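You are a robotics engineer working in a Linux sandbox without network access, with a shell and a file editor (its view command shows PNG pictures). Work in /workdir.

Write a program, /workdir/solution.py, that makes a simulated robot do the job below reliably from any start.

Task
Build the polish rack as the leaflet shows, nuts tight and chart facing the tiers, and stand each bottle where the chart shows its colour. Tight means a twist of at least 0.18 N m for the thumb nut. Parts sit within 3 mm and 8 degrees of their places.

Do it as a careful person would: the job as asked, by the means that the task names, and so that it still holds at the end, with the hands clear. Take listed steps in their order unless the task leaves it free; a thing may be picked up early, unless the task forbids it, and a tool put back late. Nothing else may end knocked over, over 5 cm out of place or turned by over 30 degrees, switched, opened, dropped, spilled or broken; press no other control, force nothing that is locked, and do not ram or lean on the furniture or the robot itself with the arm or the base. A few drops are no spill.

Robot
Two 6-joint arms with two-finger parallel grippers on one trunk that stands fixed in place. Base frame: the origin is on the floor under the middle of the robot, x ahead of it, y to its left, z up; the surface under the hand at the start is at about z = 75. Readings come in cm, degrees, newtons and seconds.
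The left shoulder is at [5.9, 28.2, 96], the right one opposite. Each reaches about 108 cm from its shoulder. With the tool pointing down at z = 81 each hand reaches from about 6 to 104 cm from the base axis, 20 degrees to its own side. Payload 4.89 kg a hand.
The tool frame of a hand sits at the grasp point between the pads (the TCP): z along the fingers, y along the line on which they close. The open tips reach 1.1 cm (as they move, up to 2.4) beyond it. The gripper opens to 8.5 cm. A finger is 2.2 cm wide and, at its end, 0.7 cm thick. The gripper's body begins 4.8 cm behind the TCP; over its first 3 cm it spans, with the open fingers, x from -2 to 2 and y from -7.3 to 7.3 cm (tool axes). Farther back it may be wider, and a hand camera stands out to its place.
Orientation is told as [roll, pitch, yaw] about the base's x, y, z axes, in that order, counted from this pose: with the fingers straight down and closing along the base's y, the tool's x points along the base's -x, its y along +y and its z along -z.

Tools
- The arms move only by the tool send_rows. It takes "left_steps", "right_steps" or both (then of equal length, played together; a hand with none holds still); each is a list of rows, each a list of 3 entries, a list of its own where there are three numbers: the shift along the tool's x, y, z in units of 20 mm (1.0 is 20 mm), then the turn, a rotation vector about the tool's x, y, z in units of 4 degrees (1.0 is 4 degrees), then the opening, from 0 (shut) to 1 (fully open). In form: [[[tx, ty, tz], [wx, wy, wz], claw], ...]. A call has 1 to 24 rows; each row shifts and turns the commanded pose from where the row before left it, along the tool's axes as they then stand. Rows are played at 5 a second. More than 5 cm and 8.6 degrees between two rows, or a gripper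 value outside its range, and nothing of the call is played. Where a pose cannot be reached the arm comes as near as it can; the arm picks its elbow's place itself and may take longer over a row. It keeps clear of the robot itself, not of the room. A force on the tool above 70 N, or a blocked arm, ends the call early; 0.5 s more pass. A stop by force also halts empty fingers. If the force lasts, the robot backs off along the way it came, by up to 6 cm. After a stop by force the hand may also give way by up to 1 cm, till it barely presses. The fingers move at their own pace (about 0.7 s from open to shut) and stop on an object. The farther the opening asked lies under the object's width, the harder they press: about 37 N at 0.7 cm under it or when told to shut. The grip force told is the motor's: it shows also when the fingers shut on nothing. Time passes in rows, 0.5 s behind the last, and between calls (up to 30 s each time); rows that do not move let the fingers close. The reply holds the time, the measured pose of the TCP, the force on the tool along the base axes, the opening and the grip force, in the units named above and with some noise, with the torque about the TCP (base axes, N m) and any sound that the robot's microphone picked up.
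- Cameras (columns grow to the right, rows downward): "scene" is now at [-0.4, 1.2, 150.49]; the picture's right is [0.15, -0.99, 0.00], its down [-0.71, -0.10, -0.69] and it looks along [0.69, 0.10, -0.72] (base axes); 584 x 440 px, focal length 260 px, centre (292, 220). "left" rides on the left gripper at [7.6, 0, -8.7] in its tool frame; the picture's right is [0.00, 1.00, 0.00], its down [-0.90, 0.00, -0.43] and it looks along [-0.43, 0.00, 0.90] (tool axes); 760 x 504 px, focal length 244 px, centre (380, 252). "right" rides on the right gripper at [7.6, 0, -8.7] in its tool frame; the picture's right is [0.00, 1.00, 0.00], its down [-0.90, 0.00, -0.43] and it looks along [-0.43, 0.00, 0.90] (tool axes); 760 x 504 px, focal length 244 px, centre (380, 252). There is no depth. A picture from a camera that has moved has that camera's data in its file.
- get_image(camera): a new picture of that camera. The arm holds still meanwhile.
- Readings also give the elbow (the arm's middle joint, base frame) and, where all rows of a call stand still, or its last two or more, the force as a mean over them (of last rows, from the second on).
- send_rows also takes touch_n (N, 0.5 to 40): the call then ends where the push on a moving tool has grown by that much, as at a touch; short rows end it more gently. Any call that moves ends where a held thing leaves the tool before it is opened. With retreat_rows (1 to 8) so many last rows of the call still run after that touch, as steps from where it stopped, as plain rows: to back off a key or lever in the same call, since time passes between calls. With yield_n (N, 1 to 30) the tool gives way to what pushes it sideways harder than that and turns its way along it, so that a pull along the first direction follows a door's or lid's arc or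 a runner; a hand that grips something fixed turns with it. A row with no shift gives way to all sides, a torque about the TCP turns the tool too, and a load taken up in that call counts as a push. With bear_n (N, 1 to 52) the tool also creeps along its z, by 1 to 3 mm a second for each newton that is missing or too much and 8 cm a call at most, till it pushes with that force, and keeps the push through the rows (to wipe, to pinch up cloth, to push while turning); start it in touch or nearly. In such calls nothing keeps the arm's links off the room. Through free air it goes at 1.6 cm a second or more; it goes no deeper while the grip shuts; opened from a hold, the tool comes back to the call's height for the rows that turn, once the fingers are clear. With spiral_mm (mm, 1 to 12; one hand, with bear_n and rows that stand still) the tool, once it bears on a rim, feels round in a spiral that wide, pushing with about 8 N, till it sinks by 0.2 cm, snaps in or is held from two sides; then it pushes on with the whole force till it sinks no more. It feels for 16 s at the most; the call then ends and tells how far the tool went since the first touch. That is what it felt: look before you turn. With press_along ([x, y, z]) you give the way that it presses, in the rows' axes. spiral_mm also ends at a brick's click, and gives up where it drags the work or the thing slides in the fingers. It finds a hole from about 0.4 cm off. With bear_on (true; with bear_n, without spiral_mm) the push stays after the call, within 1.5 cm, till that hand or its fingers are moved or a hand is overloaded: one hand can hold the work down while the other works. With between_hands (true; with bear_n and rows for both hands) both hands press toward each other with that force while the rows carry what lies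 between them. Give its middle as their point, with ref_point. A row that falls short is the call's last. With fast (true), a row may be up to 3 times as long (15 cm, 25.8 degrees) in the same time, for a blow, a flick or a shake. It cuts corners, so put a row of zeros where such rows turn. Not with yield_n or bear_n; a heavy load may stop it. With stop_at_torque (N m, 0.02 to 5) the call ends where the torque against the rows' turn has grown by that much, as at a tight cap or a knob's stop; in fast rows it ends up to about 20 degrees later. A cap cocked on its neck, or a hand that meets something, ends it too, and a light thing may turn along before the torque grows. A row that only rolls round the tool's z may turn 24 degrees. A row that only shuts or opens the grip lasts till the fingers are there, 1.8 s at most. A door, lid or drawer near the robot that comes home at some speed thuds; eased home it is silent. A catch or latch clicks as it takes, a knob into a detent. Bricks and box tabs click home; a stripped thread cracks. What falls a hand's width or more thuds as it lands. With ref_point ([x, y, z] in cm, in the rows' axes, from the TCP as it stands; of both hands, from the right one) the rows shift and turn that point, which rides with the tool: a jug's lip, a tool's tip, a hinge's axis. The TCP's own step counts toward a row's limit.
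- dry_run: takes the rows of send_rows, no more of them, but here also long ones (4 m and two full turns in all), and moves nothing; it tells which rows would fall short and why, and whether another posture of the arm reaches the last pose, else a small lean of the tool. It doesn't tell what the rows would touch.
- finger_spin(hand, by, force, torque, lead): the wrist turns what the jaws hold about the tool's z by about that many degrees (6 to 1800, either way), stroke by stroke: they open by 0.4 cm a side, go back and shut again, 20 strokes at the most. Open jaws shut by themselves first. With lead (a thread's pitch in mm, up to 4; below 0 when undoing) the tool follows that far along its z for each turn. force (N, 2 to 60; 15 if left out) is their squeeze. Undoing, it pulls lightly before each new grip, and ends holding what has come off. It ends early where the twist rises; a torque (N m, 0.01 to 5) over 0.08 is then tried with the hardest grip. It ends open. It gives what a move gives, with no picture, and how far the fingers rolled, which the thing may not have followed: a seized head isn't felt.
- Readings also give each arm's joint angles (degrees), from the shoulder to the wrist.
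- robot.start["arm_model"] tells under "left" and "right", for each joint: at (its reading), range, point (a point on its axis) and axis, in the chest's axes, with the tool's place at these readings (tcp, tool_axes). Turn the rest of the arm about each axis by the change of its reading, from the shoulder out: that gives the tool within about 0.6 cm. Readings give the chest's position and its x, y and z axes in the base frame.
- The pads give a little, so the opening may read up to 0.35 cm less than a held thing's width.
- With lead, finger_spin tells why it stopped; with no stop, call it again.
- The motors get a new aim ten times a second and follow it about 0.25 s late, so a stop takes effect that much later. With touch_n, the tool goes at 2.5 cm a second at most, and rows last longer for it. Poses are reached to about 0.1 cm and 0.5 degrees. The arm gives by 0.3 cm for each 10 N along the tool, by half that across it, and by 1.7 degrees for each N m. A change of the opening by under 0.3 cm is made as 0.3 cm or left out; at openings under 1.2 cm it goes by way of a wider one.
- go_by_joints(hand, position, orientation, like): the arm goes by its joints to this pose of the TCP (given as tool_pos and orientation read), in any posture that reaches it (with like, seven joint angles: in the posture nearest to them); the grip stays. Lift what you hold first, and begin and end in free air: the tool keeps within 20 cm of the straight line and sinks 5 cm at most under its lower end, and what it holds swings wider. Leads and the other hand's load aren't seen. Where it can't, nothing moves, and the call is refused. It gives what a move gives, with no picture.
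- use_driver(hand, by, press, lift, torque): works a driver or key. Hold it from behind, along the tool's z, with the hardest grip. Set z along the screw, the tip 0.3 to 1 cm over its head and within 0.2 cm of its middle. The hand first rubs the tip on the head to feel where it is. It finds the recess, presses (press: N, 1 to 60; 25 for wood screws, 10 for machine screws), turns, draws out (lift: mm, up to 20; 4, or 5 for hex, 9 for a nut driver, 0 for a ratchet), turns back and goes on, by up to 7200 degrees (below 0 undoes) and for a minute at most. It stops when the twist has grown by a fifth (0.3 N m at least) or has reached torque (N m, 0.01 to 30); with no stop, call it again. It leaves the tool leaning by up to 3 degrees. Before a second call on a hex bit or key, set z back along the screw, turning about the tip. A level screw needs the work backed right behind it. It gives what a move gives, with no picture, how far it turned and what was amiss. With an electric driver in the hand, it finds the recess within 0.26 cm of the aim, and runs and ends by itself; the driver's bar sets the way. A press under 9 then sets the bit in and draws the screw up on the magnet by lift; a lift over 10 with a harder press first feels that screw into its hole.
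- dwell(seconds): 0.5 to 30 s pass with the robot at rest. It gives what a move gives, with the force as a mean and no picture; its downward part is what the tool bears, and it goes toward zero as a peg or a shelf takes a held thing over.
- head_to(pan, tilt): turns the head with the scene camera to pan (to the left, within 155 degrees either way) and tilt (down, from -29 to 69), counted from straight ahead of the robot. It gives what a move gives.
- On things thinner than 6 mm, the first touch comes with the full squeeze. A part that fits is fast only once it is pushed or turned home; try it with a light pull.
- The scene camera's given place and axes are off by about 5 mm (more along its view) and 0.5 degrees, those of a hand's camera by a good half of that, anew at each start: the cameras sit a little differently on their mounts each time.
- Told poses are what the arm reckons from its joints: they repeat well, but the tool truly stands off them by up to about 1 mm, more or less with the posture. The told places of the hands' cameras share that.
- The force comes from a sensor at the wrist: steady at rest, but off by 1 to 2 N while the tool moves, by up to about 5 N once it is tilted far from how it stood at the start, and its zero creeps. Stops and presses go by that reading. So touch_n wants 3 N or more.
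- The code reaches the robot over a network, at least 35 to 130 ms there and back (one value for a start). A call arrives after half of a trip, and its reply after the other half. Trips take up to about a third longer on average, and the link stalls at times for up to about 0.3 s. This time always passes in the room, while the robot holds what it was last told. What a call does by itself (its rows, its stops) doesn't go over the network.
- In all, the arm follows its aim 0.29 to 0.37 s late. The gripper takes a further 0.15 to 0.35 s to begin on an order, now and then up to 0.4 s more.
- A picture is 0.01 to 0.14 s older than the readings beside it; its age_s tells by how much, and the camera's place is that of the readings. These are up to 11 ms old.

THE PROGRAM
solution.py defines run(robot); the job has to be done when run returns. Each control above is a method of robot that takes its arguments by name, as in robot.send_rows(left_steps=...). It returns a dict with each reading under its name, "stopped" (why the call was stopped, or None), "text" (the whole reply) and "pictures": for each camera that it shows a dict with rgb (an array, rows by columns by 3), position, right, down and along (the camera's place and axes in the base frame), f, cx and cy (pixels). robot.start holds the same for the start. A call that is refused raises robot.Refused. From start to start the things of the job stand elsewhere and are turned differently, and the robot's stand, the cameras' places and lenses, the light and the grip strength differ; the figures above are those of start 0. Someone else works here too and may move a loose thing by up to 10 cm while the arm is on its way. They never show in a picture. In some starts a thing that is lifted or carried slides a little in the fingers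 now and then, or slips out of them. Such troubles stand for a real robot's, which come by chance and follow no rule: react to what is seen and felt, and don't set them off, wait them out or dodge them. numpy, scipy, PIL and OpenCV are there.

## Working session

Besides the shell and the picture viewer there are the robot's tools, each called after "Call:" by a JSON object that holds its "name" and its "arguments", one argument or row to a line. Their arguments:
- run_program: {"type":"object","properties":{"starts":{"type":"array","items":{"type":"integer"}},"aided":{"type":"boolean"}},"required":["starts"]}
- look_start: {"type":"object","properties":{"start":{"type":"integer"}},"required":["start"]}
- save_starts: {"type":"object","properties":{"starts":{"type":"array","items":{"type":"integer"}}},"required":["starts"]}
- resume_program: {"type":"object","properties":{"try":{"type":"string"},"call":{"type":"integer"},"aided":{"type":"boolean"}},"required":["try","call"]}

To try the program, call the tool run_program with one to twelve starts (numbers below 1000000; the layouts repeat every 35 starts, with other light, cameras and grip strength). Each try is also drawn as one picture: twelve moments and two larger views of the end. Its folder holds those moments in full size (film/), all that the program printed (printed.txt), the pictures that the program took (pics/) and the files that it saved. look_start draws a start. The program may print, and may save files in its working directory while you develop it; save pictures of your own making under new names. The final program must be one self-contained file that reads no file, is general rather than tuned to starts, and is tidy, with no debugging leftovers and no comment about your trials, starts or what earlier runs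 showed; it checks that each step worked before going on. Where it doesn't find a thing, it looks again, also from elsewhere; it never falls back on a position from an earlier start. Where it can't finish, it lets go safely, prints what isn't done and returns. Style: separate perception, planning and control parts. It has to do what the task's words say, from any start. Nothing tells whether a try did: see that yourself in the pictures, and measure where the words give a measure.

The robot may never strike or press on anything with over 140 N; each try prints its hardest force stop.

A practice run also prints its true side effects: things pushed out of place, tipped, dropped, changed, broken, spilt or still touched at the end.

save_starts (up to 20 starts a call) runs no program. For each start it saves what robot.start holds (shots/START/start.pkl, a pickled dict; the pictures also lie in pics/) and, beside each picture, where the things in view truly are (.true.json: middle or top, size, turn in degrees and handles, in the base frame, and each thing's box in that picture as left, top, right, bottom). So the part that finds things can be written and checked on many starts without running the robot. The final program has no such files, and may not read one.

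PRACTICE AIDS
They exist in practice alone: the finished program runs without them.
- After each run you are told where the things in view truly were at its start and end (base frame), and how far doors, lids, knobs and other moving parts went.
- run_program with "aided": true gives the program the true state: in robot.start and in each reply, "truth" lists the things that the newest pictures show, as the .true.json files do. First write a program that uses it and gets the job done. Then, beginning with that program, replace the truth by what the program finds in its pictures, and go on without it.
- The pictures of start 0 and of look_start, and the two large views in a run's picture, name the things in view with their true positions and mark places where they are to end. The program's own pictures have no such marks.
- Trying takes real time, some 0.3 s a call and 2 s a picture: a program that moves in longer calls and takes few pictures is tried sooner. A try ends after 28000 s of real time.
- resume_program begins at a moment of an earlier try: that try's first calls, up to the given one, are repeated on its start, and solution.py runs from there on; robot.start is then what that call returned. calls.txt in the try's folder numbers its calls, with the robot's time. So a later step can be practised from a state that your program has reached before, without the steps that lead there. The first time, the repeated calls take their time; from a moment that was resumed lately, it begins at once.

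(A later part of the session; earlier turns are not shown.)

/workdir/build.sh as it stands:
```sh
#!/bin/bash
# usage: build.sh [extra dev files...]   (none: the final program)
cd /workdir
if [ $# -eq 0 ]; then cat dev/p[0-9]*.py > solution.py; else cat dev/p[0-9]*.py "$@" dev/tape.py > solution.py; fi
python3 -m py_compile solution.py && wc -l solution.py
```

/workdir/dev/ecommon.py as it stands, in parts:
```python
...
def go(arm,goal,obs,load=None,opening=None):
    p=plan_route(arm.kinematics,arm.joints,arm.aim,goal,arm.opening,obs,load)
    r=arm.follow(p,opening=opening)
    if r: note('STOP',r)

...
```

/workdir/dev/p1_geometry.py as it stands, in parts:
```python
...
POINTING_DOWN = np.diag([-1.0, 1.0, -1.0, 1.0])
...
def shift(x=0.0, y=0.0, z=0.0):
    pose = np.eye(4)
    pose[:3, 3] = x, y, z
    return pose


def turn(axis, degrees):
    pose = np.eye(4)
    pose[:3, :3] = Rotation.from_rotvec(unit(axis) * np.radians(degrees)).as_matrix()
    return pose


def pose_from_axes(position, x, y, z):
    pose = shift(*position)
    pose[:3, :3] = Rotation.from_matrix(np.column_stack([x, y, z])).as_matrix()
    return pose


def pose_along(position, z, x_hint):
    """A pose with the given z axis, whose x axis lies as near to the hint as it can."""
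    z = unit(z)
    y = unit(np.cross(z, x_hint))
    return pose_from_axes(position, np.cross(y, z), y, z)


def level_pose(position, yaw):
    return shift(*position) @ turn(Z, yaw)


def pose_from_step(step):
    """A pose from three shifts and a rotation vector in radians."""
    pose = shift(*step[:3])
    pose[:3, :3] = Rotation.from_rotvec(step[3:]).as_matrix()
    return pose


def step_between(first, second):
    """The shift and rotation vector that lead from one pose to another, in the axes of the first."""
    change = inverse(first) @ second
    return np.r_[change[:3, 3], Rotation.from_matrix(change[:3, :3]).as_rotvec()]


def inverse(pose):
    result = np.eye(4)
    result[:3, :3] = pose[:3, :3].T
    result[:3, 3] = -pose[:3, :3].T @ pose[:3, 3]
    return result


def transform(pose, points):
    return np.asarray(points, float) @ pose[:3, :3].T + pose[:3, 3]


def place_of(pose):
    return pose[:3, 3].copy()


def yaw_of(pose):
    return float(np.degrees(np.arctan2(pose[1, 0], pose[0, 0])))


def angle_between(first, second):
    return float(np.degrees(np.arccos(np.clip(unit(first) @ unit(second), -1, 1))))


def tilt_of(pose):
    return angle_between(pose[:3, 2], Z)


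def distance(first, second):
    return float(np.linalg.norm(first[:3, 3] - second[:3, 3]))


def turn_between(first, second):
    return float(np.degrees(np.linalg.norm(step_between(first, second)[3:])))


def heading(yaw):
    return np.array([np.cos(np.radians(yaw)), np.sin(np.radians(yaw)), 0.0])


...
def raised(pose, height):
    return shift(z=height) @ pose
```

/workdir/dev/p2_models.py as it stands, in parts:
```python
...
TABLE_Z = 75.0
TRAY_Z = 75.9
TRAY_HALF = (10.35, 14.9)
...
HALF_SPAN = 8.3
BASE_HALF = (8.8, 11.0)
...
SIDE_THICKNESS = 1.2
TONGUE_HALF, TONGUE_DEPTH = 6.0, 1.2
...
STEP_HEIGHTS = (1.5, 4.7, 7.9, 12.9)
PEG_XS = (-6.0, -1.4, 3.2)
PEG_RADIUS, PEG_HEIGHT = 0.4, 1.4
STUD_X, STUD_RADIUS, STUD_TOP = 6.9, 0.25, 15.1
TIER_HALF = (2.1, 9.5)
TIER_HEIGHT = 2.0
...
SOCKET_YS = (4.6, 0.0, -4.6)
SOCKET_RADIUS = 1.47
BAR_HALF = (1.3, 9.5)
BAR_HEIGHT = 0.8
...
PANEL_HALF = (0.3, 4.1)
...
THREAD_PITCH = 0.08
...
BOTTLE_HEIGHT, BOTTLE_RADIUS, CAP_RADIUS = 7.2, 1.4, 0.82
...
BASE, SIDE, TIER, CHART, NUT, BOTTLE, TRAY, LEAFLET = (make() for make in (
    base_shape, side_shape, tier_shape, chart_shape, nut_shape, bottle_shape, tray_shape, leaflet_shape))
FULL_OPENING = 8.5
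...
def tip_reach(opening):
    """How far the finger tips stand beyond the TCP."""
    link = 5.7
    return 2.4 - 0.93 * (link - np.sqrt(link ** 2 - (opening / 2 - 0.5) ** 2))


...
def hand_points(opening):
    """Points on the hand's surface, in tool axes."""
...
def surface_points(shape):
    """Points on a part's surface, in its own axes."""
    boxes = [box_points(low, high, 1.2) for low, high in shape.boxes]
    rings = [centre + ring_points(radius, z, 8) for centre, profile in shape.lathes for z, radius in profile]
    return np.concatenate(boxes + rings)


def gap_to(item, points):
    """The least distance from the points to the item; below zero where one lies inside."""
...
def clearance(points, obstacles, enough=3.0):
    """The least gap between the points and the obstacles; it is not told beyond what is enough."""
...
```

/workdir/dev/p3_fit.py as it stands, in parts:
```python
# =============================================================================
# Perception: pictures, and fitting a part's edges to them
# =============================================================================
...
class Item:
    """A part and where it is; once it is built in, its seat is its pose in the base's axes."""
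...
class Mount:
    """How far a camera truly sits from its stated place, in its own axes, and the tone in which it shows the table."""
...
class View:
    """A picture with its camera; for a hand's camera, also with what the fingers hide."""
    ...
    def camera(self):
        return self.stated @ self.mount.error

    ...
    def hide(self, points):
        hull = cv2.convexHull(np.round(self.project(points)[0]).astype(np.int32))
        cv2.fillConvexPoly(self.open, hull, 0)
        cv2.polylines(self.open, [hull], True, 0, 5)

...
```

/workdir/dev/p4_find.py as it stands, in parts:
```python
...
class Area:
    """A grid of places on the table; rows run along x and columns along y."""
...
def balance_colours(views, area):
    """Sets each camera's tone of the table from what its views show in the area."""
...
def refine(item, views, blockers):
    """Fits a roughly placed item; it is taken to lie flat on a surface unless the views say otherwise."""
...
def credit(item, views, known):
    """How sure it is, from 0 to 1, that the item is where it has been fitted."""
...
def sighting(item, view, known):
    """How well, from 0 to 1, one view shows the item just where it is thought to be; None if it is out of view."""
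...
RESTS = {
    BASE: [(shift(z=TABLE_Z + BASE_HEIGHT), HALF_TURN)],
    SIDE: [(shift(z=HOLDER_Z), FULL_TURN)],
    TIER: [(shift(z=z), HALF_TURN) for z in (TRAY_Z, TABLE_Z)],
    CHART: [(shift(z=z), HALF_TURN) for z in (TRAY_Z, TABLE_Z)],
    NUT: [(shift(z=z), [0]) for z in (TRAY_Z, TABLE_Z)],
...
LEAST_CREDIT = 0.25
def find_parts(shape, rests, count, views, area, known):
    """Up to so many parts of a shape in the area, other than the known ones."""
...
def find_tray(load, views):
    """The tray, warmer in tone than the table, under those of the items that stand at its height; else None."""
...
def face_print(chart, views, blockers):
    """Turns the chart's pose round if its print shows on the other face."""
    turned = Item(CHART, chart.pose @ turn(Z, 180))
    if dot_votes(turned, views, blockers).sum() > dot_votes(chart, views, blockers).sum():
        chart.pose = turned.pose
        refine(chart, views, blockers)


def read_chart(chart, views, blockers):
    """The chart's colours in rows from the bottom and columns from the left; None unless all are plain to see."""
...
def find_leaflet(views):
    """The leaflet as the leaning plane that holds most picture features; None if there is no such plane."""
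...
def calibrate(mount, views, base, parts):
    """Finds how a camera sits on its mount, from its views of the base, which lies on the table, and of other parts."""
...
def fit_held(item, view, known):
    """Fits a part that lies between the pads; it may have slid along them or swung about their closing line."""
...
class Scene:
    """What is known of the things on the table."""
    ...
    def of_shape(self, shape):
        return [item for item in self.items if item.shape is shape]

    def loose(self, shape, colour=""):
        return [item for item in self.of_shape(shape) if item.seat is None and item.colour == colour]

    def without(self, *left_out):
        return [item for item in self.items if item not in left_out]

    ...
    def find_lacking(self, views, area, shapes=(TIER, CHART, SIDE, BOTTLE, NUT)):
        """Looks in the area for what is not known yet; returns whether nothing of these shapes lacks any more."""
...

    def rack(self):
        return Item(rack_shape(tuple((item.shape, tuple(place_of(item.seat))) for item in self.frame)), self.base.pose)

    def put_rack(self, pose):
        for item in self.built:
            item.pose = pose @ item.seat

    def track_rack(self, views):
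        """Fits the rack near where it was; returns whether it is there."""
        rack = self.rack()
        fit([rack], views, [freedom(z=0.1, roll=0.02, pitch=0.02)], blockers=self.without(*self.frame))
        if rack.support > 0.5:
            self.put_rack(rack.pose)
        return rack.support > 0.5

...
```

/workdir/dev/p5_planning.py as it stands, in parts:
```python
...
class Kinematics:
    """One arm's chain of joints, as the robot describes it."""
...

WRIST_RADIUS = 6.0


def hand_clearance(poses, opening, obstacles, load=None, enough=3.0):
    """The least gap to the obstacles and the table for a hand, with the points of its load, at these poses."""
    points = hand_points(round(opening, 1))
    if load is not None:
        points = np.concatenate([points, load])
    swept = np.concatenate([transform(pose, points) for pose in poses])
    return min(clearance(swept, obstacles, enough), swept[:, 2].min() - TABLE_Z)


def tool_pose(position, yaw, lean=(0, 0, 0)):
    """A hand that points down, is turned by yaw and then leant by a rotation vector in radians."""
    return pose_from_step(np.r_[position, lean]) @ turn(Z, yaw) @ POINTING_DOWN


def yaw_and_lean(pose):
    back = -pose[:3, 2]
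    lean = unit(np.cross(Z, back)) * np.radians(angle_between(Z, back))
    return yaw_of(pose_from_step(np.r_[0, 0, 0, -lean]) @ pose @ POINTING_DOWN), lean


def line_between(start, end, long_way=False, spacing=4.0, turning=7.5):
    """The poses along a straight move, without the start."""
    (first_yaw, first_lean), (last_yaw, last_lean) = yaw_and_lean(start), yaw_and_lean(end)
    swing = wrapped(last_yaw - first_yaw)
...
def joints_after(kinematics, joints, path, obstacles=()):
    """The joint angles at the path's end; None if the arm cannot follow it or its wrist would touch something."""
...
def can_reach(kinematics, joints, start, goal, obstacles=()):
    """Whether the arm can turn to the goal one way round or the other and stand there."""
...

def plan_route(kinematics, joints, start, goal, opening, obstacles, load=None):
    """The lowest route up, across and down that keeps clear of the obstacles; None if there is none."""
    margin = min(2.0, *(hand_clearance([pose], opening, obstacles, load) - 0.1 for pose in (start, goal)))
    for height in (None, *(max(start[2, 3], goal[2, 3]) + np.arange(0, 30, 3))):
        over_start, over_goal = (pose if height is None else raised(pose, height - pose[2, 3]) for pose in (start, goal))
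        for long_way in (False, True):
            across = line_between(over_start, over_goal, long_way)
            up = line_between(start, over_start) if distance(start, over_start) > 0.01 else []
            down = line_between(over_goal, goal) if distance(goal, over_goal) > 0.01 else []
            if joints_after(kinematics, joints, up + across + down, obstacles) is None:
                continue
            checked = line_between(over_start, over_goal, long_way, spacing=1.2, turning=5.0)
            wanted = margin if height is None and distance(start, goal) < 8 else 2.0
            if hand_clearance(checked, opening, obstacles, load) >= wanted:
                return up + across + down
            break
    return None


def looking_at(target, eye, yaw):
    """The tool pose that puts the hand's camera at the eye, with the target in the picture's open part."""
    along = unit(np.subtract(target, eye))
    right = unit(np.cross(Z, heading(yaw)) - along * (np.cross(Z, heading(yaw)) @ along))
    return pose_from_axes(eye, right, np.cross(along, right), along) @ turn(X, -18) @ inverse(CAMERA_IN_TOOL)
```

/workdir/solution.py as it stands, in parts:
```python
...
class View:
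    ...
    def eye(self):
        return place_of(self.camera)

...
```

```bash
cd /workdir && python3 - <<'EOF'
s=open('dev/p5_planning.py').read()
a=s.index('WRIST_RADIUS = 6.0'); b=s.index('def tool_pose(')
s=s[:a]+'''WRIST_RADIUS = 6.0
CARRY_Z = TRAY_Z + BOTTLE_HEIGHT + 2


def swept_points(poses, opening, load=None):
    """The points of a hand, and of its load, at these poses."""
    points = hand_points(round(opening, 1))
    if load is not None:
        points = np.concatenate([points, load])
    return np.concatenate([transform(pose, points) for pose in poses])


def hand_clearance(poses, opening, obstacles, load=None):
    """The least gap to the obstacles and the table for a hand, with the points of its load, at these poses."""
    swept = swept_points(poses, opening, load)
    return min(clearance(swept, obstacles), swept[:, 2].min() - TABLE_Z)


def lifted_clear(pose, opening, obstacles, load=None, gap=1.2):
    """The pose, raised as far as it takes to keep the gap to the obstacles."""
    while hand_clearance([pose], opening, obstacles, load) < gap:
        pose = raised(pose, 1.0)
    return pose


'''+s[b:]
a=s.index('def plan_route(')
s=s[:a]+'''def plan_route(kinematics, joints, start, goal, opening, obstacles, load=None):
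    """The lowest route up, across and down that keeps clear of the obstacles; None if there is none."""
    short = np.linalg.norm((place_of(goal) - place_of(start))[:2]) < 10 and turn_between(start, goal) < 30
    margin = min(2.0, *(hand_clearance([pose], opening, obstacles, load) - 0.2 for pose in (start, goal)))
    lower, higher = sorted((start[2, 3], goal[2, 3]))
    for height in (lower, *np.arange(lower + 3, higher, 3), *np.arange(higher, higher + 30, 2.5)):
        over_start, over_goal = (raised(pose, max(0.0, height - pose[2, 3])) for pose in (start, goal))
        up = [*line_between(start, over_start), over_start] if distance(start, over_start) > 0.01 else []
        down = [over_goal, *line_between(over_goal, goal)] if distance(goal, over_goal) > 0.01 else []
        for long_way in (False, True):
            swept = swept_points(line_between(over_start, over_goal, long_way, spacing=1.5, turning=6.0), opening, load)
            direct = short and height == lower and not long_way
            if swept[:, 2].min() < (TABLE_Z + margin if direct else CARRY_Z):
                break
            route = up + line_between(over_start, over_goal, long_way) + down
            if clearance(swept, obstacles) < (margin if direct else 2.5):
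                break
            if joints_after(kinematics, joints, route, obstacles) is not None:
                return route
    return None


@dataclass(frozen=True, eq=False)
class Grasp:
    """The tool's pose in a part's axes, the part's width there, and the opening with which the hand comes."""
    tool: np.ndarray
    width: float
    opening: float
    cost: float


def grasp_at(tips, turned, width, opening, cost=0.0):
    """A grasp with the finger tips at a point; the hand comes from above and closes along y before it is turned."""
    return Grasp(shift(*tips) @ turned @ shift(z=tip_reach(width)) @ POINTING_DOWN, width, opening, cost)


def bottle_grasps():
    """Grasps on the cap or the body, along the bottle or aslant; a lean below zero is toward the camera."""
    leans = {-12: 0.0, 0: 0.05, 12: 0.2, -25: 0.3, 25: 0.4, -45: 0.6, -60: 0.8, 45: 0.9, 60: 1.0, -75: 1.2, 75: 1.3,
             -90: 1.6}
    for lean, cost in leans.items():
        sine, cosine = np.sin(np.radians(abs(lean))), np.cos(np.radians(lean))
        for lowest, radius, beyond, spare, extra in ((4.4, CAP_RADIUS, 0.85, 1.5, 0.0), (4.4, CAP_RADIUS, 0.6, 0.8, 0.6),
                                                     (1.8, BOTTLE_RADIUS, 0.85, 1.0, 1.0)):
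            aside = (beyond - 1.1 * cosine) * -np.sign(lean) * (abs(lean) > 30)
            yield grasp_at((aside, 0, lowest + 1.1 * sine), turn(Y, lean), 2 * radius, 2 * radius + spare, cost + extra)


GRASPS = {
    SIDE: [grasp_at((2.0, 0, 5.2), turn(Z, yaw), SIDE_THICKNESS, 3.2, cost) for yaw, cost in ((0, 0.0), (180, 0.6))],
    TIER: [grasp_at((0, y, 0.45), turn(Z, 90), 2 * TIER_HALF[0], opening, cost)
           for y, opening, cost in ((0, 5.8, 0.0), (0, 5.0, 0.5), (4, 5.4, 1.0), (-4, 5.4, 1.0))],
    CHART: [grasp_at((0, 0, z), turn(Z, yaw), 2 * PANEL_HALF[0], 2.6, cost)
            for z, cost in ((6.2, 0.0), (8.0, 0.3)) for yaw in (90, -90)],
    NUT: [grasp_at((0, 0, 0.7), np.eye(4), 2.65, opening, cost) for opening, cost in ((4.0, 0.0), (3.4, 0.5))],
    BOTTLE: list(bottle_grasps()),
}
SPINS = {SIDE: [0], CHART: [0], TIER: [0, 180], NUT: range(0, 360, 15), BOTTLE: range(0, 360, 15)}
NUT_SWING = 45


def like_poses(shape, pose):
    """The poses in which a part looks and fits the same; a fallen bottle's come with a level y axis first."""
    if shape is BOTTLE and tilt_of(pose) > 10:
        pose = pose_along(place_of(pose), pose[:3, 2], Z)
    return [pose @ turn(Z, spin) for spin in SPINS[shape]]


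def stance_gap(tools, opening, obstacles):
    """The least gap to the obstacles for a hand that comes straight down to these poses; trays are merely not entered."""
    low = swept_points(tools, opening)
    over_floor = min(low[:, 2].min() - TABLE_Z, clearance(low, [item for item in obstacles if item.shape is TRAY]))
    if over_floor < 0.15:
        return over_floor - 0.15
    swept = np.concatenate([low + rise * Z for rise in (0.0, 1.5, 4.0)])
    return clearance(swept, [item for item in obstacles if item.shape is not TRAY], enough=2.0)


def best_stance(arm, poses, grasp, obstacles, least_gap, budget, swing=0):
    """The cost of the best of a part's poses for this grasp, and that pose; None if none is within the budget."""
    rated = []
    for pose in poses:
        tool = pose @ grasp.tool
        yaw, lean = yaw_and_lean(tool)
        rated.append((0.8 * (lean @ lean) + abs(yaw) / 600 + 3 * abs(tool[2, 1]), pose))
    best = None
    for cost, pose in sorted(rated, key=lambda entry: entry[0]):
        if cost >= budget or angle_between((pose @ grasp.tool)[:3, 2], -Z) > 68:
            continue
        tools = [pose @ turn(Z, angle) @ grasp.tool for angle in np.linspace(-swing, swing, swing // 9 + 1)]
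        gap = stance_gap(tools, grasp.opening, obstacles)
        cost += 3 * np.exp(-2 * gap)
        if gap >= least_gap and cost < budget and all(
                can_reach(arm.kinematics, arm.joints, arm.aim, tool, obstacles) for tool in (tools[0], raised(tools[-1], 4))):
            best, budget = (cost, pose), cost - 0.05
    return best


@dataclass
class Transfer:
    """How a part is taken from one pose to another."""
    grasp: Grasp
    start: np.ndarray
    goal: np.ndarray


def plan_transfer(arm, item, goals, obstacles, least_gap, swing=0):
    """The best way for the arm to bring the item to one of the goals; None if there is none."""
    starts = like_poses(item.shape, item.pose)
    goals = [pose for goal in goals for pose in like_poses(item.shape, goal)]
    best, budget = None, 14.0
    for grasp in sorted(GRASPS[item.shape], key=lambda grasp: grasp.cost):
        taking = best_stance(arm, starts, grasp, obstacles, least_gap, budget - grasp.cost)
        placing = taking and best_stance(arm, goals, grasp, obstacles, least_gap, budget - grasp.cost - taking[0], swing)
        if placing:
            best, budget = Transfer(grasp, taking[1], placing[1]), grasp.cost + taking[0] + placing[0] - 0.1
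    return best


def free_spots(tray, obstacles, count=5):
    """The places on a tray that are farthest from other things."""
    solid = [item for item in obstacles if item.shape is not TRAY]
    grid = itertools.product(*(np.arange(2.5 - half, half - 2.4, 1.5) for half in TRAY_HALF))
    spots = [(clearance(transform(tray.pose, [(x, y, 1.0)]), solid, enough=8.0), tray.pose @ shift(x, y)) for x, y in grid]
    chosen = []
    for room, spot in sorted(spots, key=lambda entry: -entry[0]):
        if room > 2.4 and len(chosen) < count and all(distance(spot, other) > 4 for other in chosen):
            chosen.append(spot)
    return chosen


def lookouts(centre, places):
    """Hand poses for looking down; each place is an offset from the centre, a height over the table and a yaw."""
    return [tool_pose((centre[0] + x, centre[1] + y, TABLE_Z + height), yaw) for x, y, height, yaw in places]


'''
open('dev/p5_planning.py','w').write(s)
EOF
cat > dev/p6_control.py <<'EOF'
# =============================================================================
# Control
# =============================================================================

class Setback(Exception):
    """A step did not come out as meant; it may be tried again."""


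class Link:
    """The robot with its newest readings."""

    def __init__(self, robot):
        self.robot = robot
        self.readings = dict(robot.start)

    def call(self, name, **arguments):
        try:
            reply = getattr(self.robot, name)(**arguments)
        except self.robot.Refused as refusal:
            raise Setback(f"the robot refused {name}: {refusal}") from refusal
        self.readings.update(reply)
        return reply


@dataclass
class Load:
    """A held part: its pose in the tool's axes, and the pose from which it was taken."""
    item: Item
    grasp: Grasp
    hold: np.ndarray
    origin: np.ndarray


class Arm:
    """One arm with its gripper and camera."""

    MOST_ROWS = 24
    SQUEEZE = 0.8

    def __init__(self, link, side):
        self.link, self.side = link, side
        chest = pose_from_axes(link.readings["chest position"], *link.readings["chest axes"])
        self.kinematics = Kinematics(link.readings["arm_model"][side], chest)
        self.mount = Mount()
        self.aim = self.pose
        self.asked_opening = min(self.opening, FULL_OPENING)
        self.load = None

    def reading(self, name):
        return np.array(self.link.readings[f"{self.side}_{name}"], float)

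    @property
    def pose(self):
        pose = shift(*self.reading("tool_pos"))
        pose[:3, :3] = Rotation.from_euler("xyz", self.reading("orientation"), degrees=True).as_matrix()
        return pose @ POINTING_DOWN

    @property
    def joints(self):
        return self.reading("joint angles")[self.kinematics.moving]

    @property
    def opening(self):
        return float(self.reading("gripper_width"))

    @property
    def twist(self):
        return float(self.reading("ft_torque")[2])

    @property
    def holds(self):
        return self.load is not None and -0.42 < self.opening - self.load.grasp.width < 1.5

    @property
    def load_points(self):
        return self.load and transform(self.load.hold, surface_points(self.load.item.shape))

    def look(self):
        return self.view_of(self.link.call("get_image", camera=self.side)["pictures"][self.side])

    def view_of(self, picture):
        return View(picture, self.mount, self.pose, self.opening)

    def follow(self, path, openings=None, **options):
        """Plays the path, with one opening or one for each pose; returns why it was stopped, or None."""
        openings = np.broadcast_to(self.asked_opening if openings is None else openings, len(path))
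        for first in range(0, len(path), self.MOST_ROWS):
            part, asked = path[first:first + self.MOST_ROWS], openings[first:first + self.MOST_ROWS].clip(0, FULL_OPENING)
            steps = [step_between(before, after) for before, after in zip([self.aim, *part], part)]
            rows = [[(step[:3] / 2).round(6).tolist(), (np.degrees(step[3:]) / 4).round(6).tolist(), float(share)]
                    for step, share in zip(steps, asked / FULL_OPENING)]
            stopped = self.link.call("send_rows", **{f"{self.side}_steps": rows}, **options)["stopped"]
            self.asked_opening = float(asked[-1])
            self.track_aim(part[-1], trusted=not stopped and "bear_n" not in options)
            if self.load:
                self.load.item.pose = self.pose @ self.load.hold
                if not self.holds:
                    raise Setback(f"the {self.load.item} has slipped out of the fingers")
            if stopped:
                return stopped
        return None

    def track_aim(self, expected, trusted):
        """Keeps track of the commanded pose, about which the measured one scatters."""
        near = distance(expected, self.pose) < 0.25 and turn_between(expected, self.pose) < 1.0
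        share = 0.2 if trusted and near else 1.0
        self.aim = expected @ pose_from_step(share * step_between(expected, self.pose))

    def move(self, goal, spacing=4.0, **options):
        return self.follow(line_between(self.aim, goal, spacing=spacing), **options)

    def rise(self, height, spacing=2.0):
        return self.move(raised(self.aim, height), spacing)

    def travel(self, goal, obstacles, opening=None):
        """Goes to the goal on a route that keeps clear of the obstacles."""
        obstacles = [item for item in obstacles if not self.load or item is not self.load.item]
        widest = min(max(self.opening, opening or 0), FULL_OPENING)
        route = plan_route(self.kinematics, self.joints, self.aim, goal, widest, obstacles, self.load_points)
        if route is None:
            raise Setback(f"the {self.side} hand has no clear way")
        raised_at = next((number for number, pose in enumerate(route) if distance(pose, raised(self.aim, pose[2, 3] - self.aim[2, 3])) > 0.01), 0)
        openings = [self.asked_opening if opening is None or number < raised_at else opening for number in range(len(route))]
        stopped = self.follow(route, openings)
        if stopped or distance(self.pose, goal) > 1.0 or turn_between(self.pose, goal) > 4:
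            raise Setback(f"the {self.side} hand did not arrive: {stopped or 'it fell short'}")

    def set_opening(self, opening):
        self.follow([self.aim], opening)

    def press_down(self, force, rows, **options):
        self.follow([self.aim] * rows, bear_n=force, press_along=(-Z @ self.aim[:3, :3]).tolist(), **options)

    def take(self, item, grasp):
        """Goes straight down to the item, grips it and lifts it a little."""
        tool, above = item.pose @ grasp.tool, self.aim
        self.move(tool, spacing=1.0, touch_n=5)
        x, _, z, _, pitch, _ = step_between(tool, self.pose)
        if np.hypot(x, z) > 0.6:
            self.move(above, spacing=2.0)
            raise Setback(f"the fingers met something on their way to the {item}")
        self.set_opening(grasp.width - self.SQUEEZE)
        if not -0.42 < self.opening - grasp.width < 0.3:
            self.set_opening(grasp.opening)
            self.move(above, spacing=2.0)
            raise Setback(f"the fingers did not shut on the {item}")
        self.load = Load(item, grasp, inverse(grasp.tool @ pose_from_step([x, 0, z, 0, pitch, 0])), item.pose)
        self.rise(2.5, spacing=0.7)

    def height_over(self, pose):
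        """How far the held part is above a pose."""
        return float(self.load.item.place[2] - pose[2, 3])

    def lower_to(self, pose, entry, beyond=0.15):
        """Brings the held part over the pose, to just above its entry, and lowers it till it touches."""
        tool = pose @ inverse(self.load.hold)
        self.move(raised(tool, entry + 0.6), spacing=1.0)
        self.move(raised(tool, -beyond), spacing=0.25, touch_n=4)

    def insert(self, seat, entry, push):
        """Lowers the held part into its seat and pushes it home; returns whether it went all the way."""
        self.lower_to(seat, entry)
        if self.height_over(seat) > 0.45:
            self.press_down(max(push, 8), 3, spiral_mm=3)
        if push:
            self.press_down(push, 6)
        return self.height_over(seat) < 0.3

    def let_go(self, rise=7.0):
        opening = max(self.load.grasp.opening, self.opening + 0.8)
        self.load = None
        self.set_opening(opening)
        self.rise(rise)

    def start_nut(self, seat):
        """Sets the held nut on its stud and turns it to and fro till it drops on; returns whether it did."""
        self.lower_to(seat @ turn(Z, NUT_SWING), NUT_ON_STUD, beyond=-0.3)
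        for direction in (-1, 1, -1):
            nut = self.aim @ self.load.hold
            self.follow([nut @ turn(Z, direction * angle) @ inverse(self.load.hold)
                         for angle in np.linspace(0, 2 * NUT_SWING, 13)[1:]], bear_n=4)
            if self.height_over(seat) < NUT_ON_STUD - 0.45:
                return True
        return False

    def regrip(self, pose, width, squeeze):
        """Opens the fingers, rolls to the pose and shuts them again."""
        swing = step_between(self.aim, pose)[5]
        count = int(abs(np.degrees(swing)) // 23) + 1
        path = [self.aim @ pose_from_step([0, 0, 0, 0, 0, swing * share]) for share in np.arange(count + 1) / count]
        self.follow([*path, *line_between(path[-1], pose), pose], [width + 0.8] * (len(path) + 1) + [width - squeeze])

    def screw_down(self, middle, width):
        """Turns a nut down stroke by stroke, swinging about the middle pose, and tightens it; returns the twist."""
        idle_twists = []
        for _ in range(MOST_STROKES):
            start = middle @ turn(Z, -NUT_SWING)
            self.regrip(start, width, 0.4)
            if abs(self.opening - width) > 0.35:
                raise Setback("the nut is not between the fingers")
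            idle_twists.append(self.twist)
            stroke = [self.aim @ turn(Z, angle) @ shift(z=THREAD_PITCH * angle / 360)
                      for angle in np.linspace(0, 2 * NUT_SWING, 10)[1:]]
            if self.follow(stroke, stop_at_torque=0.1):
                self.regrip(start, width, self.SQUEEZE)
                twist = self.tighten(float(np.median(idle_twists)))
                if twist > LEAST_TWIST:
                    return twist
            middle = middle @ shift(z=THREAD_PITCH * 2 * NUT_SWING / 360)
        raise Setback("the nut does not come tight")

    def tighten(self, idle_twist):
        """Turns the gripped nut on in small steps till it is tight or the swing is used up; returns the twist."""
        twist, turned, strained = 0.0, 0.0, 0.0
        while twist < WANTED_TWIST and turned < 2 * NUT_SWING - 8 and strained < 24:
            step = float(np.clip((WANTED_TWIST - twist) / 0.025, 2.5, 8))
            turned, strained = turned + step, strained + step * (twist > 0.12)
            self.follow([self.aim @ turn(Z, step)] * 3)
            twist = self.twist - idle_twist
        return twist


NUT_ON_STUD = 1.3
MOST_STROKES = 45
WANTED_TWIST, LEAST_TWIST = 0.27, 0.22


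EOF
cat > dev/p7_job.py <<'EOF'
# =============================================================================
# The job
# =============================================================================

@dataclass(eq=False)
class Step:
    """A part to be built in, with its seat in the base's axes."""
    name: str
    shape: Shape
    seat: np.ndarray
    colour: str = ""


# How far above its seat a part enters, and the push in newtons that sends it home.
JOINTS = {SIDE: (TONGUE_DEPTH, 20), TIER: (PEG_HEIGHT, 20), CHART: (2.1, 15), NUT: (NUT_ON_STUD, 0),
          BOTTLE: (SOCKET_DEPTH, 0)}


def leaflet_steps(colours):
    """The leaflet's steps in their order; the colours are the chart's, in rows from the bottom."""
    tier_places = [np.array([x, 0, z + 0.1]) for x, z in zip(PEG_XS, STEP_HEIGHTS)]
    chart_place = np.array([STUD_X, 0, STEP_HEIGHTS[-1] + 0.1])
    ends = {"right": -HALF_SPAN, "left": HALF_SPAN}
    steps = [Step(f"{end} side", SIDE, shift(0, y, 0.05)) for end, y in ends.items()]
    steps += [Step(f"{row} tier", TIER, shift(*place)) for row, place in zip(("bottom", "middle", "top"), tier_places)]
    steps += [Step("chart", CHART, shift(*chart_place))]
    steps += [Step(f"{end} nut", NUT, shift(*chart_place + (0, y, BAR_HEIGHT))) for end, y in ends.items()]
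    steps += [Step(f"{colour} bottle", BOTTLE, shift(*place + (0, y, TIER_HEIGHT - SOCKET_DEPTH)), colour)
              for place, row in zip(tier_places[::-1], colours[::-1]) for y, colour in zip(SOCKET_YS[::-1], row[::-1])]
    return steps


class Job:
    """Surveys the table, works through the leaflet and checks the result."""

    ATTEMPTS = 8
    WORK_CENTRE = (62.0, 4.0)
    # Lookouts are (x, y, height, yaw) about a centre, for the left arm; the right arm's are their mirror images.
    FIRST_LOOKOUTS = [[(0, 14, 32, 0)], [(12, 12, 33, 0), (-6, 20, 33, -60)], [(4, 34, 36, 0), (-10, 14, 36, 0)]]
    SURVEY_LOOKOUTS = [(0, 8, 27, 90), (0, 4, 27, -90), (0, 22, 27, -90), (0, 40, 29, -90), (2, 36, 29, 0), (-4, 20, 27, 0)]
    NEAR_LOOKOUTS = [[(0, -9, 25, 0), (0, 9, 25, 0), (11, 0, 25, 0)],
                     [(-8, 0, 27, -80), (6, -8, 24, 70), (-8, 12, 27, 0)]]
    WIDE_LOOKOUTS = [(-8, 12, 34, 0), (-8, 34, 34, 0), (-8, 56, 34, 0), (14, 56, 34, 0), (14, 34, 34, 0), (14, 10, 36, 0)]

    def __init__(self, robot):
        self.link = Link(robot)
        self.left, self.right = self.arms = Arm(self.link, "left"), Arm(self.link, "right")
        self.scene = Scene()
        self.steps = []
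        self.last_loss = np.array(self.WORK_CENTRE)

    # ---- looking

    def look_from(self, arm, centre, places):
        """The views from those of the lookouts that the arm can get to."""
        mirror = (1, 1, 1, 1) if arm is self.left else (1, -1, 1, -1)
        views = []
        for pose in lookouts(centre, np.multiply(places, mirror)):
            opening = None if arm.load else FULL_OPENING
            pose = lifted_clear(pose, FULL_OPENING, self.scene.without(arm.load and arm.load.item), arm.load_points, 3.0)
            if can_reach(arm.kinematics, arm.joints, arm.aim, pose, self.scene.items):
                arm.travel(pose, self.scene.items, opening)
                views.append(arm.look())
                if arm.load:
                    views[-1].hide(arm.load.item.points)
        return views

    def survey(self):
        """Finds the base, tunes the cameras on it, finds all other things and reads the chart."""
        scene = self.scene
        views = [arm.view_of(self.link.readings["pictures"][arm.side]) for arm in self.arms]
        for places in self.FIRST_LOOKOUTS:
            views += [view for arm in self.arms for view in self.look_from(arm, self.WORK_CENTRE, np.add(places, (0, 12, 0, 0)))]
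            balance_colours(views, Area(self.WORK_CENTRE, 14, 45))
            scene.items = find_parts(BASE, RESTS[BASE], 1, views, Area(self.WORK_CENTRE, 26, 34), [])
            if scene.items:
                break
        else:
            raise Setback("the base is not to be found")
        for arm in self.arms:
            self.clear_for(arm)
            views += self.look_from(arm, scene.base.place, self.SURVEY_LOOKOUTS)
        area = Area(scene.base.place, 26, 54)
        balance_colours(views, Area(scene.base.place + 3 * X, 16, 50))
        for shapes in ((TIER, CHART), (TIER, CHART, SIDE, BOTTLE, NUT)):
            for arm in self.arms:
                calibrate(arm.mount, views, scene.base, scene.without(scene.base))
            for item in scene.items:
                refine(item, views, scene.items)
            scene.find_lacking(views, area, shapes)
        fixtures = [find_tray(scene.of_shape(TIER), views), find_tray(scene.of_shape(BOTTLE), views),
                    find_leaflet([view for view in views if view.mount is self.right.mount])]
        scene.items += filter(None, fixtures)
        self.face_rack()
        self.steps = leaflet_steps(self.chart_colours(views))

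    def face_rack(self):
        """The base fits either way round; the tiers are to face the robot, or else the bottles."""
        base = self.scene.base
        if base.pose[:3, 0] @ heading(45) < 0:
            base.pose = base.pose @ turn(Z, 180)
        base.seat = np.eye(4)

    def chart_colours(self, views):
        for reach in (14, 20, 10):
            chart = self.locate(CHART)
            colours = read_chart(chart, views, self.scene.items)
            if colours:
                return colours
            arm, facing = self.arm_near(chart.place), yaw_of(chart.pose)
            views = [view for angle in (0, 180) for view in self.look_from(
                arm, chart.place - (reach - 8) * heading(facing + angle), [(0, 0, 18, (facing + angle) * (1 if arm is self.left else -1))])]
            refine(chart, views, self.scene.items)
            face_print(chart, views, self.scene.items)
        raise Setback("the chart cannot be read")

    def search(self, centre, is_found, arm=None):
        """Looks around the centre and then over the whole table, till the views show what is sought."""
        arm, views = arm or self.arm_near(centre), []
        for places, reach in zip(self.NEAR_LOOKOUTS, (18, 28)):
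            views += self.look_from(arm, centre, places)
            if views and is_found(views, Area(centre, reach, reach)):
                return True
        centre = self.scene.base.place
        for arm in [arm] if arm.load else self.arms:
            self.clear_for(arm)
            views += self.look_from(arm, centre, self.WIDE_LOOKOUTS)
        return is_found(views, Area(centre, 34, 70))

    def locate(self, shape, colour=""):
        """The loose part of this kind that is nearest to the rack; it is searched for where none is known."""
        def is_found(views, area):
            self.scene.forget_unseen(views)
            self.scene.find_lacking(views, area)
            return bool(self.scene.loose(shape, colour))

        if not self.scene.loose(shape, colour) and not self.search(self.last_loss, is_found):
            raise Unfinished(f"the {Item(shape, np.eye(4), colour)} is not to be found")
        return min(self.scene.loose(shape, colour), key=lambda item: distance(item.pose, self.scene.base.pose))

    def lose(self, item):
        self.scene.items.remove(item)
        self.last_loss = item.middle

    # ---- sharing the room between the arms

    def park(self, arm):
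        x, y, _ = self.scene.base.place
        rest = tool_pose((x - 10, y + (46 if arm is self.left else -46), TABLE_Z + 34), 0)
        if distance(arm.aim, rest) > 2:
            arm.travel(rest, self.scene.items)

    def clear_for(self, arm):
        self.park(self.right if arm is self.left else self.left)

    def arms_by_nearness(self, place):
        return self.arms if place[1] > self.scene.base.place[1] else self.arms[::-1]

    def arm_near(self, place):
        arm = self.arms_by_nearness(place)[0]
        self.clear_for(arm)
        return arm

    # ---- moving one part

    def plan(self, item, goals, least_gap, swing=0):
        """An arm and a transfer that bring the item to one of the goals; None if there is none."""
        for arm in self.arms_by_nearness(item.middle):
            transfer = plan_transfer(arm, item, goals, self.scene.without(item), least_gap, swing)
            if transfer:
                return arm, transfer
        return None

    def pick(self, arm, item, transfer, wary):
        """Looks at the item from close by and takes it; if wary, its neighbours have to be in their places too."""
        scene, grasp = self.scene, transfer.grasp
        item.pose, views = transfer.start, []
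        self.clear_for(arm)
        for offset in ((-2, 4, -12), (0, 0, -5.5)):
            arm.travel(lifted_clear(item.pose @ grasp.tool @ shift(*offset), grasp.opening, scene.items), scene.items, grasp.opening)
            views.append(arm.look())
        if not scene.confirm(item, views):
            self.lose(item)
            raise Setback(f"the {item} is not where it was")
        moved = [other for other in scene.unseen(views) if wary and distance(other.pose, item.pose) < 20]
        for other in moved:
            self.lose(other)
        if moved:
            self.search(self.last_loss, scene.find_lacking, arm)
            raise Setback(f"the {moved[0]} is not where it was")
        tool = item.pose @ grasp.tool
        arm.travel(raised(tool, arm.aim[2, 3] - tool[2, 3]), scene.items)
        arm.take(item, grasp)

    def measure_load(self, arm, view):
        load = arm.load
        fit_held(load.item, view, self.scene.items)
        if load.item.support < 0.3:
            raise Setback(f"the {load.item} does not sit in the fingers as it should")
        load.hold = inverse(view.tool) @ load.item.pose

    def hover(self, arm, pose, entry):
        """Holds the load over a pose and looks at it."""
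        obstacles = self.scene.without(arm.load.item)
        tool = raised(pose, entry + 2.5) @ inverse(arm.load.hold)
        arm.travel(lifted_clear(tool, arm.opening, obstacles, arm.load_points, gap=0.2), obstacles)
        view = arm.look()
        self.measure_load(arm, view)
        return view

    def line_up(self, arm, seat):
        """Measures the load and the rack from just over the seat; returns where the seat then is."""
        scene = self.scene
        for _ in range(3):
            before = scene.base.pose @ seat
            if not scene.track_rack([self.hover(arm, before, JOINTS[arm.load.item.shape][0])]):
                arm.rise(10)
                if not self.search(scene.base.place, scene.find_rack, arm):
                    raise Unfinished("the rack is not to be found")
            elif distance(before, scene.base.pose @ seat) < 0.8:
                goal = scene.base.pose @ seat
                if stance_gap([goal @ inverse(arm.load.hold)], arm.opening, scene.without(arm.load.item)) < -0.2:
                    raise Setback(f"the {arm.load.item} has slid too far in the fingers")
                return goal
        raise Setback("the rack is not where it was")

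    def fit_in(self, arm, seat):
        """Puts the held part into its seat and lets go."""
        item = arm.load.item
        entry, push = JOINTS[item.shape]
        for _ in range(3):
            goal = self.line_up(arm, seat)
            if not arm.insert(goal, entry, push):
                view = arm.look()
                self.measure_load(arm, view)
                if not self.scene.track_rack([view]) or not is_seated(item, self.scene.base.pose @ seat):
                    arm.rise(entry + 1.5, spacing=0.7)
                    continue
            arm.let_go()
            return
        raise Setback(f"the {item} does not go into its place")

    def screw_on(self, arm, seat):
        """Starts the held nut on its stud, turns it down and tightens it."""
        nut, grasp = arm.load.item, arm.load.grasp
        for _ in range(3):
            goal = self.line_up(arm, seat @ turn(Z, NUT_SWING)) @ turn(Z, -NUT_SWING)
            if arm.start_nut(goal):
                break
            arm.rise(2, spacing=0.7)
        else:
            raise Setback("the nut does not go on its stud")
        arm.load = None
        try:
            arm.screw_down(level_pose(nut.place, yaw_of(goal)) @ grasp.tool, grasp.width)
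        finally:
            arm.set_opening(grasp.opening)
            arm.rise(5)

    def put_down(self, arm, pose):
        """Stands the held part on the tray or table and lets go."""
        item = arm.load.item
        self.hover(arm, pose, 0.0)
        arm.lower_to(pose, 0.4, beyond=0.5)
        if arm.height_over(pose) > 0.6:
            arm.rise(3)
            raise Setback(f"something is in the way of the {item}")
        item.pose = pose
        arm.let_go()

    def spare_places(self, item):
        trays = sorted(self.scene.of_shape(TRAY), key=lambda tray: tray.place[1])
        return [spot for tray in trays[:1] for spot in free_spots(tray, self.scene.items)]

    def set_aside(self, bottle, least_gap):
        """Stands a bottle on a free place of the tray; returns whether there is a way to do so."""
        planned = self.plan(bottle, self.spare_places(bottle), least_gap)
        if planned:
            arm, transfer = planned
            self.pick(arm, bottle, transfer, wary=False)
            self.put_down(arm, transfer.goal)
        return bool(planned)

    def make_room(self, item, least_gap):
        """Stands the item up if it is a fallen bottle, or else moves a bottle that crowds it."""
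        bottles = [other for other in self.scene.of_shape(BOTTLE) if other.seat is None]
        crowding = [other for other in bottles if other is not item and gap_to(other, item.points) < 5]
        crowding.sort(key=lambda other: gap_to(other, item.points))
        fallen = [item] if item in bottles and tilt_of(item.pose) > 10 else []
        return any(self.set_aside(bottle, least_gap) for bottle in fallen + crowding)

    def attempt(self, step, wary):
        """One go at a step; it may end with no more than having made room."""
        scene = self.scene
        item = self.locate(step.shape, step.colour)
        for bottle in scene.on_base():
            if bottle is not item and any(self.set_aside(bottle, gap) for gap in (0.2, -0.3)):
                return
        for least_gap in (0.2, -0.3):
            planned = self.plan(item, [scene.base.pose @ step.seat], least_gap, NUT_SWING * (step.shape is NUT))
            if planned:
                break
            if self.make_room(item, least_gap):
                return
        else:
            self.lose(item)
            raise Setback(f"there is no way to take the {item}")
        arm, transfer = planned
        seat = inverse(scene.base.pose) @ transfer.goal
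        self.pick(arm, item, transfer, wary)
        if step.shape is NUT:
            self.screw_on(arm, seat)
        else:
            self.fit_in(arm, seat)
        self.check_built(arm, item, step)

    def check_built(self, arm, item, step):
        """Looks whether the item that the arm has let go of sits in its seat."""
        scene = self.scene
        item.pose = scene.base.pose @ step.seat
        views = [arm.look()]
        scene.track_rack(views)
        item.pose = scene.base.pose @ step.seat
        if (sighting(item, views[0], scene.items) or 0) < 0.45:
            views += self.look_from(arm, item.place, self.NEAR_LOOKOUTS[0])
            scene.track_rack(views)
            if not scene.confirm(item, views):
                self.lose(item)
                raise Setback(f"the {item} has not stayed in its place")
            if not is_seated(item, scene.base.pose @ step.seat):
                raise Setback(f"the {item} does not sit in its place")
        item.seat = step.seat
        scene.put_rack(scene.base.pose)

    def recover(self):
        """Leaves the hands empty after a setback."""
        for arm in self.arms:
            load = arm.load
            if load and arm.holds:
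                fallen = load.item.shape is BOTTLE and tilt_of(load.origin) > 10
                for pose in self.spare_places(load.item) * fallen + [load.origin]:
                    try:
                        self.put_down(arm, pose)
                        break
                    except Setback:
                        if not arm.holds:
                            break
            if arm.load:
                self.lose(load.item)
                arm.let_go(rise=3)

    # ---- the whole

    def open_steps(self):
        return [step for step in self.steps if not any(item.seat is step.seat for item in self.scene.items)]

    def carry_out(self, step):
        for number in range(self.ATTEMPTS):
            try:
                self.attempt(step, wary=number < 2)
            except Setback as setback:
                print(f"{step.name}: {setback}")
                self.recover()
            if step not in self.open_steps():
                return
        raise Unfinished(f"the {step.name} could not be put in its place")

    def inspect(self):
        """Looks at the finished rack from its front; what does not show in its seat counts as not built in."""
        scene = self.scene
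        base, arm = scene.base, self.arm_near(scene.base.place - Y)
        views = [view for y in (-7, 7) for view in self.look_from(
            arm, transform(base.pose, (-9, y, 0)), [(0, 0, 27, -yaw_of(base.pose))])]
        if not scene.track_rack(views) and not self.search(base.place, scene.find_rack, arm):
            raise Unfinished("the rack is not to be found")
        for item in scene.unseen(views, built=True):
            self.lose(item)

    def work(self):
        self.survey()
        for _ in range(3):
            for step in self.open_steps():
                self.carry_out(step)
            self.inspect()
            if not self.open_steps():
                return

    def withdraw(self):
        self.recover()
        for arm in self.arms if self.scene.of_shape(BASE) else ():
            self.park(arm)


class Unfinished(Exception):
    """The job cannot go on."""


def is_seated(item, seat):
    turned = angle_between(item.pose[:3, 2], seat[:3, 2])
    if item.shape not in (NUT, BOTTLE):
        turned = min(turn_between(item.pose, pose) for pose in like_poses(item.shape, seat))
    return distance(item.pose, seat) < 0.3 and turned < 6


def run(robot):
    job = Job(robot)
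    for stage in (job.work, job.withdraw):
        try:
            stage()
        except (Setback, Unfinished) as reason:
            print(f"Stopped: {reason}.")
    left_open = [step.name for step in job.open_steps()] if job.steps else ["the whole job"]
    print("Not done: " + ", ".join(left_open) if left_open else "The rack is built and all bottles stand in their places.")
EOF
python3 - <<'EOF'
s=open('/workdir/dev/p2_models.py').read()
s=s.replace("SOCKET_RADIUS = 1.47\n","SOCKET_RADIUS, SOCKET_DEPTH = 1.47, 1.5\n")
open('/workdir/dev/p2_models.py','w').write(s)
s=open('/workdir/dev/p4_find.py').read()
s=s.replace('''    def rack(self):
''','''    def confirm(self, item, views):
        """Fits the item near where it was; returns whether the views, and above all the last one, show it there."""
        refine(item, views, self.items)
        last = sighting(item, views[-1], self.items)
        return credit(item, views, self.items) >= LEAST_CREDIT and (last is None or last >= LEAST_CREDIT)

    def unseen(self, views, built=False):
        """The parts, loose or built in, that the views ought to show in their places but do not."""
        missed = []
        for item in self.items:
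            if item.shape not in (BASE, TRAY, LEAFLET) and (item.seat is not None) == built:
                near = [view for view in views if np.linalg.norm(view.eye - item.middle) < 45]
                ratings = [rating for view in near if (rating := sighting(item, view, self.items)) is not None]
                if ratings and max(ratings) < 0.2:
                    missed.append(item)
        return missed

    def forget_unseen(self, views):
        self.items = self.without(*self.unseen(views))

    def on_base(self):
        """The loose bottles that lie on the base or reach over it."""
        return [item for item in self.of_shape(BOTTLE) if item.seat is None
                and (np.abs(transform(inverse(self.base.pose), item.points)[:, :2]) < np.subtract(BASE_HALF, 0.3)).all(axis=1).any()]

    def rack(self):
''')
open('/workdir/dev/p4_find.py','w').write(s)
EOF
./build.sh
```

```text
2139 solution.py
```

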